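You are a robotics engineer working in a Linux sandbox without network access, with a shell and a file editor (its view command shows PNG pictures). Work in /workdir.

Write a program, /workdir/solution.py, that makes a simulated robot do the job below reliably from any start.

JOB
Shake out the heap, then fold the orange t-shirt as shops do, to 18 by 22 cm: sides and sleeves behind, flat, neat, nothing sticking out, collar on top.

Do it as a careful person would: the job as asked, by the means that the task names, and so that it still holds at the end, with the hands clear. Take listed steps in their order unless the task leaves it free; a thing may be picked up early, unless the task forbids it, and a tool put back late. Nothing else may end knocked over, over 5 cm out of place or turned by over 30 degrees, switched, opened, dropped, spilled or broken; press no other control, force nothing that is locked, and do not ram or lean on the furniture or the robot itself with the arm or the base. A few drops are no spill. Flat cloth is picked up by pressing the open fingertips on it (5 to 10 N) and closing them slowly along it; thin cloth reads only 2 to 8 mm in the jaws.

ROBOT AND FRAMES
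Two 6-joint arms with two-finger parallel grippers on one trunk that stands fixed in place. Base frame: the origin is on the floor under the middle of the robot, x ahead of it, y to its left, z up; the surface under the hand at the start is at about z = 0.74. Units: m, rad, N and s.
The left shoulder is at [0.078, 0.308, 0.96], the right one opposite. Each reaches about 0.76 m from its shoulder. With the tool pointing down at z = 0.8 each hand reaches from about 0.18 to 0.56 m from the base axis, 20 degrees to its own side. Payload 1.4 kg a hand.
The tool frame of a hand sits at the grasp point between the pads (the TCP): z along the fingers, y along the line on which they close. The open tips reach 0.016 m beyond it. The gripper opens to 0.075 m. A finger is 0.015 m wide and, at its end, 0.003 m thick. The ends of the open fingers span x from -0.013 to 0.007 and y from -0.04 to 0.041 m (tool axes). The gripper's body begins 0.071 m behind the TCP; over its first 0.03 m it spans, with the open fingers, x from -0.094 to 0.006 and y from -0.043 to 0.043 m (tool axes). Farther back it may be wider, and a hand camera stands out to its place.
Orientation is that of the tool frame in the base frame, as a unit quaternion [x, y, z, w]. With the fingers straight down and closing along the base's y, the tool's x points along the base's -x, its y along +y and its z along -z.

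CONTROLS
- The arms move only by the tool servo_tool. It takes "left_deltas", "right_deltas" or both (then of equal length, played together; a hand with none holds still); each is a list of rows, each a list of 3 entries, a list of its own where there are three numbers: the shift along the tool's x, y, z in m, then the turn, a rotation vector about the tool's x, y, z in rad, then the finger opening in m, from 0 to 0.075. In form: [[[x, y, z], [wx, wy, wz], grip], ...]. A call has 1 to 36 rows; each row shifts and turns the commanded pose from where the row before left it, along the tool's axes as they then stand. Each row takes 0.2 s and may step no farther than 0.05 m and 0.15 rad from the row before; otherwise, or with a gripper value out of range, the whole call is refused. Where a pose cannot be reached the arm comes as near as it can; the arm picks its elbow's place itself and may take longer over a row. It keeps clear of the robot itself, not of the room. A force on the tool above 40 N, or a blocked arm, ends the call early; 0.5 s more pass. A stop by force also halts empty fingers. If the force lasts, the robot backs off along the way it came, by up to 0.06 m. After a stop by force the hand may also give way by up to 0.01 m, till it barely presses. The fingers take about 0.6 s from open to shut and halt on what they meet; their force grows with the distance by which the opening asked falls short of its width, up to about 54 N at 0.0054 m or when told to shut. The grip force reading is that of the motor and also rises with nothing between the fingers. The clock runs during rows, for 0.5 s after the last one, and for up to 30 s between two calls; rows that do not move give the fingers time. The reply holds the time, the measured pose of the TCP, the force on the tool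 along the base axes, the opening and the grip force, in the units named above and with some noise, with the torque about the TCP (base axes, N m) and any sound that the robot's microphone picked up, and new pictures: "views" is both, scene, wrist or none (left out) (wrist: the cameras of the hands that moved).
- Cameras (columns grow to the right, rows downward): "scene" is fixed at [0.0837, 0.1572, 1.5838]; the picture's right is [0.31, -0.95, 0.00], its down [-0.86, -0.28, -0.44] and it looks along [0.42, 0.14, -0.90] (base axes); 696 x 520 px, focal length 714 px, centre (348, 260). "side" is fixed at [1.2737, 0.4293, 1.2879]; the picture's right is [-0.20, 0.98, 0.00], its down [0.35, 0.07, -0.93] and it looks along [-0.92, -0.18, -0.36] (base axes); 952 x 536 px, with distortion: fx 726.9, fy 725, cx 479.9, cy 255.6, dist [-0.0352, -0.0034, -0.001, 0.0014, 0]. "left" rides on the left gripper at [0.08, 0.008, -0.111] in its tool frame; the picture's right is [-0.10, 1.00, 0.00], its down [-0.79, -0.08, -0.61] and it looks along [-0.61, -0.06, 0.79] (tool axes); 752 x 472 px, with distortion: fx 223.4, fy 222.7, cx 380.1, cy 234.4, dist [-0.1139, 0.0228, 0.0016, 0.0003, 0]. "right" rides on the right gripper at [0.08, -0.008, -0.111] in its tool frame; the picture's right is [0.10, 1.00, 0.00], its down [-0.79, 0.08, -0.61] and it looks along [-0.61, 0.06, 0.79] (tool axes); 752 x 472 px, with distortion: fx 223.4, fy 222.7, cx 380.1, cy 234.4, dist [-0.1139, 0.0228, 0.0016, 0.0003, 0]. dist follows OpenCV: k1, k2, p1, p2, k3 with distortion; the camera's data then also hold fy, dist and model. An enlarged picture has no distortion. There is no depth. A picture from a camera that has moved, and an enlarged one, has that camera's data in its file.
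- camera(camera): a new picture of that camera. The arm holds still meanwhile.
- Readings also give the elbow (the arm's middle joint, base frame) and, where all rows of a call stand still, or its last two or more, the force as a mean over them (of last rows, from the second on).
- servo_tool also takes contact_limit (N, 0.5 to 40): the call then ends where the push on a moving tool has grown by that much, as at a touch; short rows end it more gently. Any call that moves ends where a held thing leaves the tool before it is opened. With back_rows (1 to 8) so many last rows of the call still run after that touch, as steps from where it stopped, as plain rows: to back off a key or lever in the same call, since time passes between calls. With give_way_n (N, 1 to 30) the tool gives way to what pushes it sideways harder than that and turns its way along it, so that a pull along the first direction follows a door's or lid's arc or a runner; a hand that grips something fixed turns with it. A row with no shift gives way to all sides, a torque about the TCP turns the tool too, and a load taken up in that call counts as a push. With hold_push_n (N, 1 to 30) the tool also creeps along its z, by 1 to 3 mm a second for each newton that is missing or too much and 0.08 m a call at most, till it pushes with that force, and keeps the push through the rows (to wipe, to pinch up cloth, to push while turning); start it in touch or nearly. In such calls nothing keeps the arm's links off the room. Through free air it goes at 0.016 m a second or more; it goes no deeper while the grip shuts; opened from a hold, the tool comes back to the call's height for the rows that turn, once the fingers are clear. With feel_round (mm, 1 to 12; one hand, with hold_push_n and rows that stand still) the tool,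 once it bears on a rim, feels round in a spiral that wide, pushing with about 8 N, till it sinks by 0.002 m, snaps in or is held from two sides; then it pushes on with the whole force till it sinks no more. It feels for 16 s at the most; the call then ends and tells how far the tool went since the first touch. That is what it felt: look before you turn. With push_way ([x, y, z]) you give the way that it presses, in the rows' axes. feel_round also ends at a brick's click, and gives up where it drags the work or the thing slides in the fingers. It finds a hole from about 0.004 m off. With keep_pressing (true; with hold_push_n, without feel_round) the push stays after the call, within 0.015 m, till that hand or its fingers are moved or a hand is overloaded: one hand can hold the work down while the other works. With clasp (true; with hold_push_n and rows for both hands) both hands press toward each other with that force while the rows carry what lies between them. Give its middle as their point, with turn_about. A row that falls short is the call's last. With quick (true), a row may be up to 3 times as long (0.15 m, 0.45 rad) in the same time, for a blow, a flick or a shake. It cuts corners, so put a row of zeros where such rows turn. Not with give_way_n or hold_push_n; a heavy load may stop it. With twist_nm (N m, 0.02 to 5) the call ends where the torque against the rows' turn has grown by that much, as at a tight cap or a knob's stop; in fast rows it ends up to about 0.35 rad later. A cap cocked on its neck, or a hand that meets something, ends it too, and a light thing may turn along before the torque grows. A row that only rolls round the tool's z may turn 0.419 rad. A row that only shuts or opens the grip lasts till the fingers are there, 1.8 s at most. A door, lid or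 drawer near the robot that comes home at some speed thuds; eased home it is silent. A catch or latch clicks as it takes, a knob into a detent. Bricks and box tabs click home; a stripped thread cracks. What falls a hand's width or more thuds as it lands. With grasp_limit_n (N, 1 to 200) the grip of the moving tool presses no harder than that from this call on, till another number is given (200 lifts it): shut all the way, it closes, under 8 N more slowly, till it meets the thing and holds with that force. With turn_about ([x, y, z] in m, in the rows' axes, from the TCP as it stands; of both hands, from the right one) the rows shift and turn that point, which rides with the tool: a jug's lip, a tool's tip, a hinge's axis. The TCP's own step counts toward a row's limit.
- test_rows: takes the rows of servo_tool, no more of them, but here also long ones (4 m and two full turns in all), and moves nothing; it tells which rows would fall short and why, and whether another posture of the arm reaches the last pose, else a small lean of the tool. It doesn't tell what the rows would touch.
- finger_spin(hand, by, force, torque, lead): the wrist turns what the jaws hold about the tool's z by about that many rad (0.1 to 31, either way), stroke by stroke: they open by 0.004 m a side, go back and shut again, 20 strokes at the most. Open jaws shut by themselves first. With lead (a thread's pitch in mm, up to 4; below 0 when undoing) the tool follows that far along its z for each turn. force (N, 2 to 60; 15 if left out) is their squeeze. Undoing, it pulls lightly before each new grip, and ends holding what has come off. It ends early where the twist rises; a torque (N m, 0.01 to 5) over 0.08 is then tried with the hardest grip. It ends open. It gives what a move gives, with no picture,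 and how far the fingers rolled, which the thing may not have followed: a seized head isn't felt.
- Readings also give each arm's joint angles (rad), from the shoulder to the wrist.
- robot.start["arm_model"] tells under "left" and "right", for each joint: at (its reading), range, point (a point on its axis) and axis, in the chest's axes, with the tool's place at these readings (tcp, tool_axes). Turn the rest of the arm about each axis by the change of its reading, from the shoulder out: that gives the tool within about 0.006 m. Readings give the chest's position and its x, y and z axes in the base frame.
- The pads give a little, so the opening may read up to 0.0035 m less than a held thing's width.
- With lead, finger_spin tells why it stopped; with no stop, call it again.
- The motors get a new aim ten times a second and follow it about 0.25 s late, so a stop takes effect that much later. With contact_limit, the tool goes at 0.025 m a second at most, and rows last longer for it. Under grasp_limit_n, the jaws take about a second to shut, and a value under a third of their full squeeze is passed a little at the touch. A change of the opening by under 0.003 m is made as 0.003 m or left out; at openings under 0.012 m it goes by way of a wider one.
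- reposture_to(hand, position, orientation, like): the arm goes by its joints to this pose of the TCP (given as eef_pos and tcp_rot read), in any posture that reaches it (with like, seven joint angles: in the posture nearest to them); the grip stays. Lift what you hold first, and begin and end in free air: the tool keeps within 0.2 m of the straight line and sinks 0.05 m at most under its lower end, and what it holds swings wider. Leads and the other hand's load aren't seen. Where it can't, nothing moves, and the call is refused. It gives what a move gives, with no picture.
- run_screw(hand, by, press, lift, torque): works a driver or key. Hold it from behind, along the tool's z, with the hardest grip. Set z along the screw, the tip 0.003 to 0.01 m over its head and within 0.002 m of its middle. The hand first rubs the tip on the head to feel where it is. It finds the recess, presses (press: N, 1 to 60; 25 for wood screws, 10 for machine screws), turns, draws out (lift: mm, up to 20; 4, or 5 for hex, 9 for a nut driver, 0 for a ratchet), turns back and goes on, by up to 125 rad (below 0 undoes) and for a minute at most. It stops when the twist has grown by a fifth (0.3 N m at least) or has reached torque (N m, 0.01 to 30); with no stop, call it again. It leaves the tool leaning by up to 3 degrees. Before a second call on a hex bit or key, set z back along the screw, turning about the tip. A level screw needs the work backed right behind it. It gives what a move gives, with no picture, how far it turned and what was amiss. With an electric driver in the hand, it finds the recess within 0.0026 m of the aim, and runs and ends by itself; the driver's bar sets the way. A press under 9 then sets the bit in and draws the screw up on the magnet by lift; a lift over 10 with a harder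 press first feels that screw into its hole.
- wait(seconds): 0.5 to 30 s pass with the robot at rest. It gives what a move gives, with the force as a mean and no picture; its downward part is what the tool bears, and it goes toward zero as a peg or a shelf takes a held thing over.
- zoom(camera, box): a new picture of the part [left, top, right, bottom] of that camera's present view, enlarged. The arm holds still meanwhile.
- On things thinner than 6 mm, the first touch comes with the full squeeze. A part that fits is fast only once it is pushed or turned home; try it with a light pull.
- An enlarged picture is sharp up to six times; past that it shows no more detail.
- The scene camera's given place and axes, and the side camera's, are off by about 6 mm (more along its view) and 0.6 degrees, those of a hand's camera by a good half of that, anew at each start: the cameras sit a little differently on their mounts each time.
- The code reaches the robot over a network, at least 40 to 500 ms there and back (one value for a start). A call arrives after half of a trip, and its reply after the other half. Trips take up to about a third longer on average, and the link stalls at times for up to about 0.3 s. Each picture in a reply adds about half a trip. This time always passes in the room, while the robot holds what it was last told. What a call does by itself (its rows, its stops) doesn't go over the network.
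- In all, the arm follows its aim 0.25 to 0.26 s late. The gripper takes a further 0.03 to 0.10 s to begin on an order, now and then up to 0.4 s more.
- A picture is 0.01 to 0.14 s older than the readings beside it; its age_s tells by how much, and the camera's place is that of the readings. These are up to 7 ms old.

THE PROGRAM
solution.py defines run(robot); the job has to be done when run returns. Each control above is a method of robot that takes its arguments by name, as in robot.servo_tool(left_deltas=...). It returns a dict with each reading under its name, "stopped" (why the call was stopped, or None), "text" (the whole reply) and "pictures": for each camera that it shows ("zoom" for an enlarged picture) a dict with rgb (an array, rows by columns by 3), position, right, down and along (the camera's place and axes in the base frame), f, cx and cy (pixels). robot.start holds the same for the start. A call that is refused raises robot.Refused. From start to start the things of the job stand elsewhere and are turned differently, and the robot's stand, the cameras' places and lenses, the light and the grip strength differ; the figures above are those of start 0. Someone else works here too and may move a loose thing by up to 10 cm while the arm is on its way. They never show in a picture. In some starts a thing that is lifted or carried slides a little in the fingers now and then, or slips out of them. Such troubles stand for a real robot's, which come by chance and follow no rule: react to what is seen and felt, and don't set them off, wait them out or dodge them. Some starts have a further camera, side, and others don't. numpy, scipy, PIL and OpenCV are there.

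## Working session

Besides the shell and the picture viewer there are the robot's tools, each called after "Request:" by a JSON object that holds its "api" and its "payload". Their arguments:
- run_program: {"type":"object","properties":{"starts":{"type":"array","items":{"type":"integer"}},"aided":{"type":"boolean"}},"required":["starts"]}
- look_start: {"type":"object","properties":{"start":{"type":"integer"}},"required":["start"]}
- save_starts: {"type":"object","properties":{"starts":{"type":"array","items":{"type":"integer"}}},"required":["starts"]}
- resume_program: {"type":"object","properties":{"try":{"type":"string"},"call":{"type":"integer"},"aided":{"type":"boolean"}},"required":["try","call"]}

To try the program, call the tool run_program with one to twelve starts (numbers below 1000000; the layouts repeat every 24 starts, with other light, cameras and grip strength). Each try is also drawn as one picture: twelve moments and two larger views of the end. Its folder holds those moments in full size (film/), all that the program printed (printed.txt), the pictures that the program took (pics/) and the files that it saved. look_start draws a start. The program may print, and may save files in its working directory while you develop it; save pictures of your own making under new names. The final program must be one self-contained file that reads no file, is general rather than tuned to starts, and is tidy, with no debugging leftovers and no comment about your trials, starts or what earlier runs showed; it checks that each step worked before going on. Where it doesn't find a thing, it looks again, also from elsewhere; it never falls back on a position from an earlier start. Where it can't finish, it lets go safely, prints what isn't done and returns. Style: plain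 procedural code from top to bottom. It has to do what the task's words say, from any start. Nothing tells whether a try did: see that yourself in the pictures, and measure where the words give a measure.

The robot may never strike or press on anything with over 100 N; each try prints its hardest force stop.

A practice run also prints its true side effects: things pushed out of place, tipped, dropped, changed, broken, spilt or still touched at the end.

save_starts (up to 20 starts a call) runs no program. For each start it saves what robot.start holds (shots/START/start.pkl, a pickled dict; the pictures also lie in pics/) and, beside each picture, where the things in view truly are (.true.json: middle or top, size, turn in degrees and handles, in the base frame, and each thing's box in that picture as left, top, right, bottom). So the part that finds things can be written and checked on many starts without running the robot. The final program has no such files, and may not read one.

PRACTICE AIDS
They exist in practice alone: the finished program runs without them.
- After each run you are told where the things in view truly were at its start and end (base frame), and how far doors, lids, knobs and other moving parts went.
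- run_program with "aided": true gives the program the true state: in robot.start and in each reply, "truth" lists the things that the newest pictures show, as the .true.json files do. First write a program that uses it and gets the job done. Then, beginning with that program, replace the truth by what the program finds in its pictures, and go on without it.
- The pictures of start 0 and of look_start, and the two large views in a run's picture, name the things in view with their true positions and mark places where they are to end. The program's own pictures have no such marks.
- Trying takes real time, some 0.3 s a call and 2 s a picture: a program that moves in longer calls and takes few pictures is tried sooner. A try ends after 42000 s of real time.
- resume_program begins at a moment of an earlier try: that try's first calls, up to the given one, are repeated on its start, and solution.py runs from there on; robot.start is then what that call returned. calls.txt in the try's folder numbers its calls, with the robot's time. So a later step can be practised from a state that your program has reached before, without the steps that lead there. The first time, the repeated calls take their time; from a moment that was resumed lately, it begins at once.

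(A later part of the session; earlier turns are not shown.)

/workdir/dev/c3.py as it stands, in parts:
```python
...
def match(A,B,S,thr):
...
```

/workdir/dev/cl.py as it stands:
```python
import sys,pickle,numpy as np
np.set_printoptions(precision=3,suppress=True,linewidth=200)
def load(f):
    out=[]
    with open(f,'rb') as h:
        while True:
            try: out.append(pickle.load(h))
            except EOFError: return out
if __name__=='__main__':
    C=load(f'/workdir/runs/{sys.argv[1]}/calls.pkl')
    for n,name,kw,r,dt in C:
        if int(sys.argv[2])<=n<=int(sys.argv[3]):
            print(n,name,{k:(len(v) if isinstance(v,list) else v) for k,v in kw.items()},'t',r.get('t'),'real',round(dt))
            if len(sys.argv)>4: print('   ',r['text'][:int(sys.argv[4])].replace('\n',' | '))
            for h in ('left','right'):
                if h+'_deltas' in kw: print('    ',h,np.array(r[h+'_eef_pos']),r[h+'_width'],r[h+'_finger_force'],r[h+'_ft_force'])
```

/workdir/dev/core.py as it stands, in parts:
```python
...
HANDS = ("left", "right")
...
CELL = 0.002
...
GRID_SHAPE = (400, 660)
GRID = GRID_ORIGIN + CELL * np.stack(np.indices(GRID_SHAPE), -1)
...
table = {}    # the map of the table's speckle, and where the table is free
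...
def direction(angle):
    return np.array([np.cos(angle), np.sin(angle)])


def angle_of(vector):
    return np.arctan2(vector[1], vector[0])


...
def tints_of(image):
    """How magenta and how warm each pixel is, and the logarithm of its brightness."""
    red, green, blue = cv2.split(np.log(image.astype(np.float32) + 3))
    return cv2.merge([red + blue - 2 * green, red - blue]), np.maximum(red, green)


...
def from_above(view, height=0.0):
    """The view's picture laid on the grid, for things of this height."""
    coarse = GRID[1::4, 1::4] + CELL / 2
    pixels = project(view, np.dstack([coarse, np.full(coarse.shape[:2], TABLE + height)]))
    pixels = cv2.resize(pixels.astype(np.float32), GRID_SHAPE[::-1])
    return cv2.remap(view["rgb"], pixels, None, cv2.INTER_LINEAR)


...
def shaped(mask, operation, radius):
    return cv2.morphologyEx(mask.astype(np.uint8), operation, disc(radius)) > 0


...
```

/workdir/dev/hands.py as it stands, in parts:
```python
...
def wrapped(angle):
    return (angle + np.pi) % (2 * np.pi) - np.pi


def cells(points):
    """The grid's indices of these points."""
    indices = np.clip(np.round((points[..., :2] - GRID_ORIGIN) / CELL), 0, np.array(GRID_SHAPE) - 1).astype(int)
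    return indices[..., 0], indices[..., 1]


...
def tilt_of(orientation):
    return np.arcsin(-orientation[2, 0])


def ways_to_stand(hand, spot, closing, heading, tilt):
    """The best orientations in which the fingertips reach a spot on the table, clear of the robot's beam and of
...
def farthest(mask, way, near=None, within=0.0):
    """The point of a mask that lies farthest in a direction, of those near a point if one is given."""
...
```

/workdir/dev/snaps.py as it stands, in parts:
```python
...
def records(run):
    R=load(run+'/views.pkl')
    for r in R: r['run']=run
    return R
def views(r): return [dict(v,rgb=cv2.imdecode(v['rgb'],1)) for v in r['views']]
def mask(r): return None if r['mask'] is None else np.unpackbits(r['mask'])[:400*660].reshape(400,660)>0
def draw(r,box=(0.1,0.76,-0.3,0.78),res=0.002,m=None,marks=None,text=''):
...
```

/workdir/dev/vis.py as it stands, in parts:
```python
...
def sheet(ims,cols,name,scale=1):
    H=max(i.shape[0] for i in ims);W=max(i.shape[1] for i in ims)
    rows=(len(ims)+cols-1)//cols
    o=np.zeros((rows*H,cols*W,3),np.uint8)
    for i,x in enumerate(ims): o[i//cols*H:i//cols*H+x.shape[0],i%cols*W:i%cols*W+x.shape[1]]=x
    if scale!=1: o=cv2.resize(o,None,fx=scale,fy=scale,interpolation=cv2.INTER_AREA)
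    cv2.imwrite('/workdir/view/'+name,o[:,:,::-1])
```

View /workdir/view/a.png

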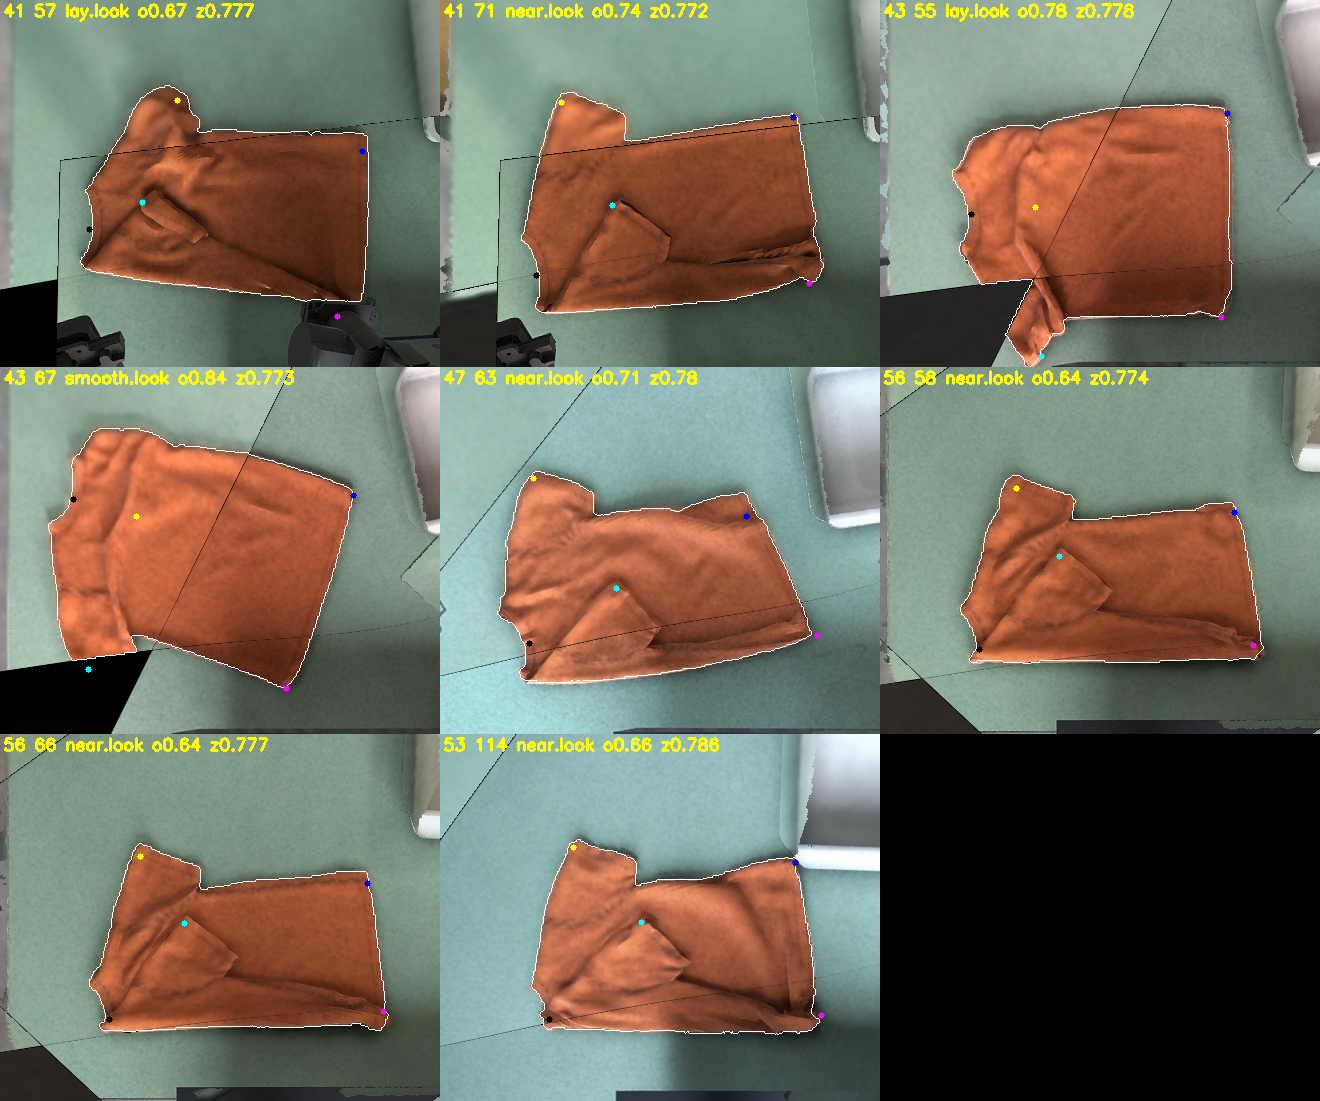

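```bash
cd /workdir/dev; cat > t3.py <<'E'
import glob,re,numpy as np,core,time
from core import *
exec(open('hands.py').read())
from snaps import *
ims=[]
for run in sorted(glob.glob('/workdir/runs/014_start*')):
    for r in records(run):
        if r['tag']!='pair.look': continue
        m=mask(r); T=np.array(r['truth']['own_corners']+[r['truth']['neck']])
        d=np.array([np.linalg.norm(T-r['hands'][h][0],axis=1) for h in HANDS]); held=d.argmin(1)
        if not (held[0] in (2,3) and held[1] in (0,1)): continue
        lying=m&(GRID[...,0]<0.41)
        left,right=(farthest(m,np.array([-1,s])) for s in (0.6,-0.6))
        tip=farthest(m,np.array([-1,-0.6]))
        P=GRID[m]; ring=P[abs(np.linalg.norm(P-tip,axis=1)-0.18)<0.003]; ring=ring[ring[:,1]>tip[1]]
        a=np.arctan2(ring[:,0]-tip[0],ring[:,1]-tip[1]); sh=ring[a.argmin()]
        print(run[-2:],r['n'],held,d.min(1).round(3),'span',round(np.linalg.norm(r['hands']['left'][0]-r['hands']['right'][0]),3),tip,sh,round(np.degrees(a.min())),'neck dist',round(np.linalg.norm(sh-T[4,:2]),3), round(np.linalg.norm(tip-T[4,:2]),3))
        ims.append(draw(r,(0.2,0.52,-0.22,0.32),0.0021,marks=list(T[:,:2])+[sh]))
sheet(ims,5,'a.png')
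E
python t3.py
```

```text
52 22 [3 1] [0.021 0.03 ] span 0.473 [ 0.304 -0.139] [0.318 0.042] 5 neck dist 0.106 0.285
52 77 [3 1] [0.018 0.03 ] span 0.402 [ 0.314 -0.108] [0.29  0.068] -8 neck dist 0.104 0.275
52 93 [3 1] [0.024 0.028] span 0.422 [ 0.336 -0.145] [0.338 0.034] 1 neck dist 0.117 0.289
52 114 [3 1] [0.025 0.019] span 0.486 [ 0.326 -0.076] [0.37 0.1 ] 14 neck dist 0.097 0.276
53 23 [3 1] [0.099 0.031] span 0.454 [0.317 0.007] [0.392 0.168] 25 neck dist 0.096 0.259
53 83 [2 0] [0.046 0.032] span 0.462 [ 0.288 -0.055] [0.332 0.118] 14 neck dist 0.097 0.27
54 23 [3 1] [0.108 0.018] span 0.471 [ 0.35  -0.021] [0.442 0.136] 31 neck dist 0.035 0.212
54 41 [3 1] [0.034 0.021] span 0.457 [ 0.316 -0.012] [0.376 0.156] 20 neck dist 0.087 0.263
54 69 [3 1] [0.102 0.022] span 0.41 [0.292 0.005] [0.37  0.164] 26 neck dist 0.093 0.267
55 24 [2 0] [0.023 0.026] span 0.526 [ 0.323 -0.069] [0.352 0.108] 9 neck dist 0.097 0.27
56 92 [3 1] [0.075 0.045] span 0.437 [ 0.291 -0.019] [0.346 0.152] 18 neck dist 0.091 0.265
57 86 [2 0] [0.031 0.009] span 0.491 [ 0.29  -0.049] [0.334 0.124] 14 neck dist 0.094 0.268
58 23 [3 1] [0.041 0.028] span 0.463 [ 0.35  -0.037] [0.38  0.142] 10 neck dist 0.083 0.252
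58 39 [3 1] [0.067 0.028] span 0.447 [ 0.33  -0.049] [0.374 0.124] 14 neck dist 0.083 0.253
58 56 [3 1] [0.119 0.041] span 0.471 [ 0.318 -0.011] [0.408 0.146] 30 neck dist 0.094 0.274
58 114 [2 0] [0.017 0.031] span 0.467 [ 0.294 -0.146] [0.306 0.036] 4 neck dist 0.112 0.29
59 23 [3 1] [0.052 0.027] span 0.456 [ 0.326 -0.027] [0.384 0.144] 19 neck dist 0.089 0.263
59 44 [3 1] [0.033 0.023] span 0.397 [ 0.414 -0.135] [0.378 0.04 ] -12 neck dist 0.099 0.212
59 111 [2 0] [0.02  0.024] span 0.489 [ 0.305 -0.067] [0.316 0.112] 4 neck dist 0.087 0.258
60 23 [3 1] [0.049 0.023] span 0.471 [ 0.323 -0.039] [0.356 0.136] 11 neck dist 0.093 0.26
60 41 [3 1] [0.019 0.028] span 0.469 [ 0.339 -0.106] [0.336 0.072] -1 neck dist 0.093 0.261
60 104 [3 1] [0.039 0.068] span 0.462 [ 0.299 -0.057] [0.34  0.118] 13 neck dist 0.083 0.261
61 23 [3 1] [0.044 0.033] span 0.455 [ 0.325 -0.035] [0.358 0.142] 11 neck dist 0.089 0.248
61 42 [3 1] [0.023 0.02 ] span 0.501 [ 0.268 -0.073] [0.296 0.106] 9 neck dist 0.088 0.26
61 70 [2 0] [0.099 0.032] span 0.475 [0.325 0.01 ] [0.392 0.18 ] 22 neck dist 0.086 0.261
61 105 [2 0] [0.038 0.037] span 0.484 [ 0.318 -0.039] [0.366 0.132] 16 neck dist 0.094 0.256
62 24 [3 1] [0.063 0.027] span 0.459 [ 0.313 -0.009] [0.374 0.158] 20 neck dist 0.093 0.263
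63 22 [3 1] [0.021 0.065] span 0.421 [ 0.345 -0.143] [0.356 0.038] 4 neck dist 0.087 0.26
63 68 [3 1] [0.025 0.021] span 0.451 [ 0.264 -0.037] [0.312 0.134] 16 neck dist 0.09 0.263
```

View /workdir/view/a.png

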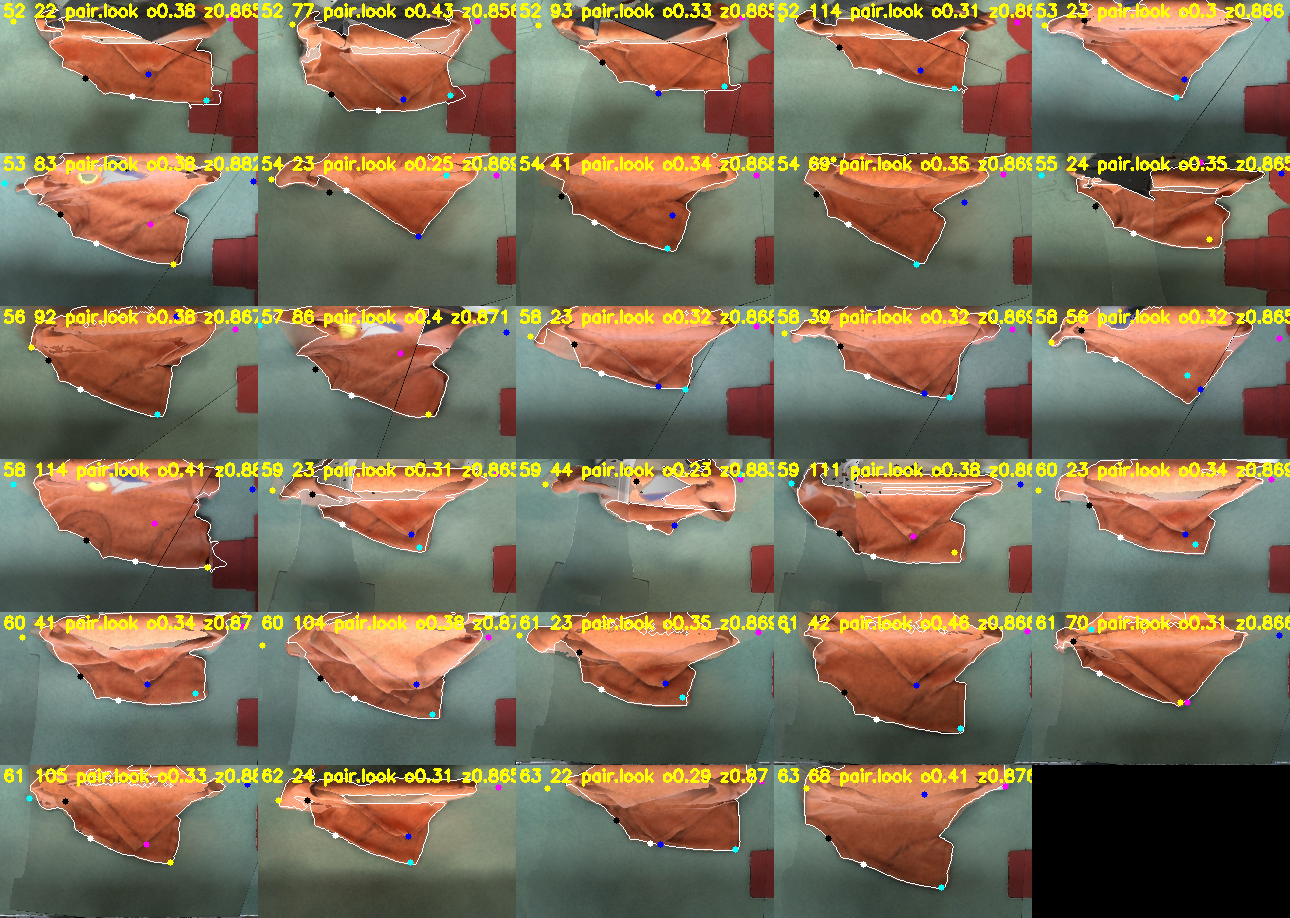

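```bash
cd /workdir/dev; cat > t4.py <<'E'
import glob,os
from cl import load
for run in ('005_start0','006_start2','007_start1','009_start0','011_start0','012_start48','013_start50','010_start41','014_start56'):
    f=f'/workdir/runs/{run}/calls.pkl'
    if os.path.exists(f):
        C=load(f); T=[c[3].get('t') for c in C if c[3].get('t')]; print(run,len(C),T[-1],round(sum(c[4] for c in C)),round(sum(c[4] for c in C)/T[-1],1))
E
python t4.py
cat > t5.py <<'E'
import glob,re,numpy as np,core
from core import *
from snaps import *
for run in sorted(glob.glob('/workdir/runs/014_start*')):
    for r in records(run):
        if r['tag']=='pair.look':
            out=[]
            for v in views(r):
                t,l=tints_of(cv2.GaussianBlur(from_above(v),(0,0),0.7)); t=t-v['table_tint']
                warm=(t[...,1]>0.55)&(l>3.3)
                c=shaped(warm&mask(r)&(GRID[...,1]>-0.08)&(GRID[...,0]<0.42),cv2.MORPH_ERODE,0.004); ml=shaped(warm&(GRID[...,1]<-0.19)&(GRID[...,0]<0.42)&(GRID[...,0]>0.2),cv2.MORPH_ERODE,0.004)
                f=lambda m:(np.percentile(t[m][:,0],[2,50,98]).round(2),np.percentile(t[m][:,1],[2,50,98]).round(2)) if m.sum()>50 else None
                print(run[-2:],v['camera'].ljust(5),f(c),'| mailer',f(ml))
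            break
E
python t5.py
```

```text
012_start48 13 29.4 639 21.7
013_start50 13 31.5 511 16.2
010_start41 89 242.9 7078 29.1
014_start56 127 295.6 6871 23.2
52 scene (array([0.47, 0.53, 0.62]), array([1.01, 1.3 , 1.64])) | mailer None
52 right (array([0.49, 0.59, 0.68]), array([0.88, 1.18, 1.47])) | mailer (array([1.  , 1.1 , 1.19]), array([0.91, 1.02, 1.12]))
52 left  (array([0.49, 0.56, 0.66]), array([0.77, 1.04, 1.31])) | mailer (array([0.94, 1.03, 1.15]), array([0.88, 1.01, 1.11]))
53 scene (array([0.46, 0.54, 0.67]), array([0.99, 1.2 , 1.41])) | mailer None
53 right (array([0.48, 0.6 , 0.73]), array([0.86, 1.13, 1.53])) | mailer (array([1.03, 1.13, 1.24]), array([0.89, 1.  , 1.12]))
53 left  (array([0.48, 0.57, 0.68]), array([0.88, 1.04, 1.25])) | mailer (array([0.95, 1.11, 1.24]), array([0.88, 1.08, 1.22]))
54 scene (array([0.5 , 0.58, 0.69]), array([1.03, 1.33, 1.52])) | mailer (array([1.02, 1.12, 1.21]), array([0.93, 1.  , 1.11]))
54 right (array([0.51, 0.59, 0.68]), array([1.08, 1.24, 1.56])) | mailer (array([0.99, 1.07, 1.15]), array([0.9 , 0.99, 1.09]))
54 left  (array([0.48, 0.61, 0.73]), array([0.8 , 1.07, 1.23])) | mailer (array([0.81, 1.07, 1.22]), array([0.79, 1.  , 1.1 ]))
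55 scene (array([0.45, 0.53, 0.67]), array([1.04, 1.24, 1.88])) | mailer (array([0.88, 1.13, 1.25]), array([0.92, 1.1 , 1.29]))
55 right (array([0.49, 0.59, 0.75]), array([0.8 , 1.03, 1.43])) | mailer (array([1.01, 1.1 , 1.18]), array([0.9 , 1.03, 1.23]))
55 left  (array([0.49, 0.55, 0.65]), array([0.77, 1.03, 1.5 ])) | mailer (array([0.97, 1.08, 1.19]), array([0.94, 1.11, 1.23]))
56 scene (array([0.35, 0.51, 0.57]), array([1.16, 1.22, 1.49])) | mailer (array([1.05, 1.14, 1.17]), array([0.97, 1.02, 1.05]))
56 right (array([0.48, 0.58, 0.64]), array([0.85, 1.  , 1.18])) | mailer (array([1.01, 1.09, 1.18]), array([0.88, 0.98, 1.07]))
56 left  (array([0.44, 0.53, 0.6 ]), array([0.9 , 1.05, 1.27])) | mailer (array([0.66, 1.  , 1.16]), array([0.77, 1.03, 1.18]))
57 scene (array([0.44, 0.53, 0.59]), array([1.18, 1.22, 1.33])) | mailer None
57 right (array([0.5 , 0.57, 0.62]), array([0.86, 0.99, 1.16])) | mailer (array([1.03, 1.11, 1.19]), array([0.93, 1.03, 1.14]))
57 left  (array([0.48, 0.56, 0.61]), array([0.88, 1.05, 1.17])) | mailer (array([0.76, 1.07, 1.17]), array([0.82, 1.03, 1.15]))
58 scene (array([0.47, 0.57, 0.73]), array([0.89, 1.21, 1.57])) | mailer None
58 right (array([0.52, 0.62, 0.76]), array([0.77, 1.15, 1.55])) | mailer (array([1.02, 1.12, 1.23]), array([0.92, 1.03, 1.19]))
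58 left  (array([0.48, 0.61, 0.75]), array([0.73, 1.04, 1.62])) | mailer (array([0.85, 1.09, 1.21]), array([0.89, 1.12, 1.23]))
59 scene (array([0.47, 0.56, 0.67]), array([0.89, 1.18, 1.65])) | mailer (array([1.01, 1.07, 1.12]), array([1.01, 1.08, 1.2 ]))
59 right (array([0.48, 0.61, 0.73]), array([0.83, 1.09, 1.59])) | mailer (array([1.  , 1.08, 1.17]), array([0.94, 1.03, 1.15]))
59 left  (array([0.52, 0.59, 0.74]), array([0.83, 1.09, 1.53])) | mailer (array([0.83, 1.07, 1.16]), array([0.89, 1.16, 1.24]))
60 scene (array([0.48, 0.56, 0.71]), array([1.  , 1.22, 1.49])) | mailer (array([1.02, 1.09, 1.18]), array([0.98, 1.05, 1.15]))
60 right (array([0.48, 0.62, 0.77]), array([0.92, 1.17, 1.63])) | mailer (array([1.01, 1.1 , 1.19]), array([0.91, 1.01, 1.12]))
60 left  (array([0.54, 0.63, 0.76]), array([0.84, 1.17, 1.63])) | mailer (array([0.9 , 1.07, 1.17]), array([0.87, 1.02, 1.11]))
61 scene (array([0.48, 0.57, 0.72]), array([1.01, 1.26, 1.59])) | mailer (array([1.05, 1.12, 1.23]), array([0.93, 1.  , 1.08]))
61 right (array([0.53, 0.64, 0.78]), array([0.87, 1.21, 1.67])) | mailer (array([1.02, 1.09, 1.17]), array([0.89, 0.98, 1.05]))
61 left  (array([0.51, 0.61, 0.73]), array([0.8 , 1.21, 1.44])) | mailer None
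62 scene (array([0.45, 0.54, 0.7 ]), array([1.  , 1.25, 1.92])) | mailer (array([0.97, 1.1 , 1.21]), array([0.88, 1.01, 1.13]))
62 right (array([0.5 , 0.61, 0.73]), array([0.85, 1.17, 2.01])) | mailer (array([1.02, 1.09, 1.14]), array([0.95, 1.  , 1.07]))
62 left  (array([0.52, 0.63, 0.76]), array([0.85, 1.2 , 1.58])) | mailer (array([0.56, 1.04, 1.23]), array([0.81, 1.  , 1.18]))
63 scene (array([0.49, 0.57, 0.67]), array([1.04, 1.29, 1.48])) | mailer (array([1.05, 1.12, 1.23]), array([1.06, 1.11, 1.24]))
63 right (array([0.53, 0.61, 0.68]), array([0.84, 1.17, 1.51])) | mailer (array([1.02, 1.12, 1.21]), array([0.94, 1.02, 1.12]))
63 left  (array([0.51, 0.57, 0.62]), array([0.77, 1.01, 1.2 ])) | mailer (array([0.94, 1.11, 1.22]), array([0.9 , 1.08, 1.17]))
```

```bash
cd /workdir/dev; cat > t6.py <<'E'
import numpy as np,core,pickle,glob
from core import *
exec(open('hands.py').read())
table['free']=np.ones(GRID_SHAPE,bool)
print('     ',*[f'{y:9.2f}' for y in np.arange(0.0,0.26,0.04)])
for x in np.arange(0.32,0.46,0.02):
    row=[]
    for y in np.arange(0.0,0.26,0.04):
        w=ways_to_stand('right',np.array([x,y]),np.array([0,1.]),0.0,0.0)
        row.append(f"{np.degrees(wrapped(angle_of(w[0][1][:2,1])-np.pi/2)):4.0f}/{tilt_of(w[0][1]):.2f}" if w else '    -    ')
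    print(f'{x:.2f} ',*row)
import json
for s in range(24):
    T={t['name']:t for t in json.load(open(f'/workdir/shots/{s}/pics/000_scene.true.json'))['things']}
    b=T.get('enamel basin')
    if b:
        a=np.radians(b['yaw']); c=np.array(b['centre'][:2]); R=np.array([direction(a),direction(a+np.pi/2)]); C=np.array([c+np.array([i*.155,j*.12])@R for i in(-1,1) for j in(-1,1)])
        C=C[np.argsort(C[:,0])][:2]; C=C[np.argsort(-C[:,1])]; print(s,C.round(3).ravel(),[n for n in T if 'mailer' not in n and 'basin' not in n and 'shirt' not in n])
E
python t6.py
```

```text
           0.00      0.04      0.08      0.12      0.16      0.20      0.24
0.32     0/-0.04    0/-0.04    0/-0.04    0/0.04    0/0.28 -180/-0.36   43/0.52
0.34     0/-0.04    0/-0.04    0/-0.04    0/0.12    0/0.36    7/0.60   29/0.60
0.36     0/-0.04    0/-0.04    0/-0.04    0/0.20    0/0.44    7/0.60   36/0.60
0.38     0/-0.04    0/-0.04    0/0.04    0/0.28    0/0.52   14/0.60   50/0.60
0.40     0/-0.04    0/0.04    0/0.12    0/0.36    0/0.60   21/0.60     -    
0.42     0/-0.04    0/0.12    0/0.20    0/0.44    0/0.60   29/0.60     -    
0.44     0/0.04    0/0.20    0/0.28    0/0.52    7/0.60   43/0.60     -    
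0.46     0/0.12    0/0.20    0/0.36    0/0.52   14/0.60     -         -    
0 [ 0.529  0.166  0.539 -0.144] []
1 [ 0.521  0.103  0.494 -0.206] []
2 [ 0.463  0.149  0.522 -0.155] []
3 [ 0.489  0.176  0.511 -0.133] []
5 [ 0.498  0.226  0.488 -0.084] []
6 [ 0.472  0.133  0.51  -0.174] []
7 [ 0.465  0.248  0.519 -0.057] []
8 [ 0.54   0.142  0.524 -0.168] []
9 [ 0.519  0.128  0.492 -0.181] []
10 [ 0.52   0.228  0.477 -0.079] []
12 [ 0.437  0.096  0.517 -0.204] []
14 [ 0.531  0.095  0.521 -0.215] []
15 [ 0.467  0.133  0.467 -0.177] []
17 [ 0.482  0.13   0.515 -0.179] []
18 [ 0.506  0.173  0.516 -0.137] []
19 [ 0.444  0.121  0.509 -0.183] []
20 [ 0.485  0.081  0.507 -0.228] []
22 [ 0.448  0.075  0.523 -0.225] []
23 [ 0.455  0.173  0.504 -0.133] []
```

```bash
cd /workdir/dev; cat > t7.py <<'E'
import glob,re,numpy as np,core,time
from core import *
exec(open('hands.py').read())
from snaps import *
def frame_at(origin, angle): return np.array(origin, float), np.array([direction(angle - np.pi / 2), direction(angle)])
def placed(frame, points): return frame[0] + np.asarray(points) @ frame[1]
def local(frame, points): return (points - frame[0]) @ frame[1].T
FAR_SIDE = np.array([(0.0, 0.0), (0.157, 0.0), (0.157, 0.262), (0.195, 0.255), (0.245, 0.335), (0.053, 0.443), (0.01, 0.428)])
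RIM=np.concatenate([np.linspace(a,b,int(np.linalg.norm(b-a)/0.015),endpoint=False) for a,b in zip(FAR_SIDE,FAR_SIDE[1:])])
def fit(mask):
    off=CELL*(distance_transform_edt(mask)+distance_transform_edt(~mask)-0.5)
    shifts=0.004*(np.indices((41,41)).reshape(2,-1).T-20)
    best=[]
    for angle in np.arange(1.0,2.15,0.04):
        axes=frame_at((0,0),angle)[1]; origins=GRID[mask].mean(0)-np.array([0.03,0.22])@axes+shifts
        misfit=np.minimum(off[cells(origins[:,None]+RIM@axes)],0.03).mean(1)
        best.append((misfit.min(),frame_at(origins[misfit.argmin()],angle)))
    return min(best,key=lambda b:b[0])
ims=[]
for run in sorted(glob.glob('/workdir/runs/01[04]_start*')):
    for r in records(run):
        if not re.match('(lay|near).look',r['tag']): continue
        t=time.time(); m=mask(r); mis,f=fit(m); print(run[-2:],r['n'],round(mis,4),f[0],round(np.degrees(angle_of(f[1][1]))),round(time.time()-t,2))
        ims.append((mis,draw(r,(0.12,0.66,0.1,0.74),0.0035,marks=placed(f,RIM)[::2],text='')))
        cv2.putText(ims[-1][1],f'{mis:.4f}',(3,140),0,0.55,(255,255,255),2)
sheet([i for _,i in sorted(ims,key=lambda a:a[0])],7,'a.png')
E
python t7.py | tail -40
```

```text
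41 57 0.0058 [0.351 0.197] 92 0.07
41 71 0.0032 [0.374 0.202] 99 0.07
43 55 0.0126 [0.394 0.226] 96 0.07
46 40 0.0146 [0.38  0.216] 94 0.07
47 48 0.0136 [0.347 0.221] 92 0.07
47 63 0.0073 [0.359 0.248] 99 0.07
52 63 0.0155 [0.283 0.242] 85 0.06
53 38 0.0168 [0.181 0.147] 80 0.06
53 68 0.0164 [0.296 0.279] 92 0.06
53 105 0.0134 [0.332 0.164] 101 0.06
53 114 0.0051 [0.356 0.195] 99 0.07
54 55 0.0142 [0.36  0.143] 92 0.07
54 83 0.0166 [0.223 0.219] 69 0.07
54 133 0.0148 [0.32  0.219] 83 0.06
55 99 0.0146 [0.302 0.206] 101 0.06
56 49 0.006 [0.338 0.188] 89 0.07
56 58 0.0031 [0.35  0.197] 99 0.07
56 66 0.0033 [0.345 0.184] 99 0.07
57 39 0.0158 [0.349 0.176] 108 0.07
57 69 0.0165 [0.364 0.139] 108 0.07
59 85 0.0155 [0.216 0.206] 78 0.07
61 84 0.0168 [0.35  0.271] 94 0.07
63 102 0.0132 [0.361 0.166] 105 0.07
```

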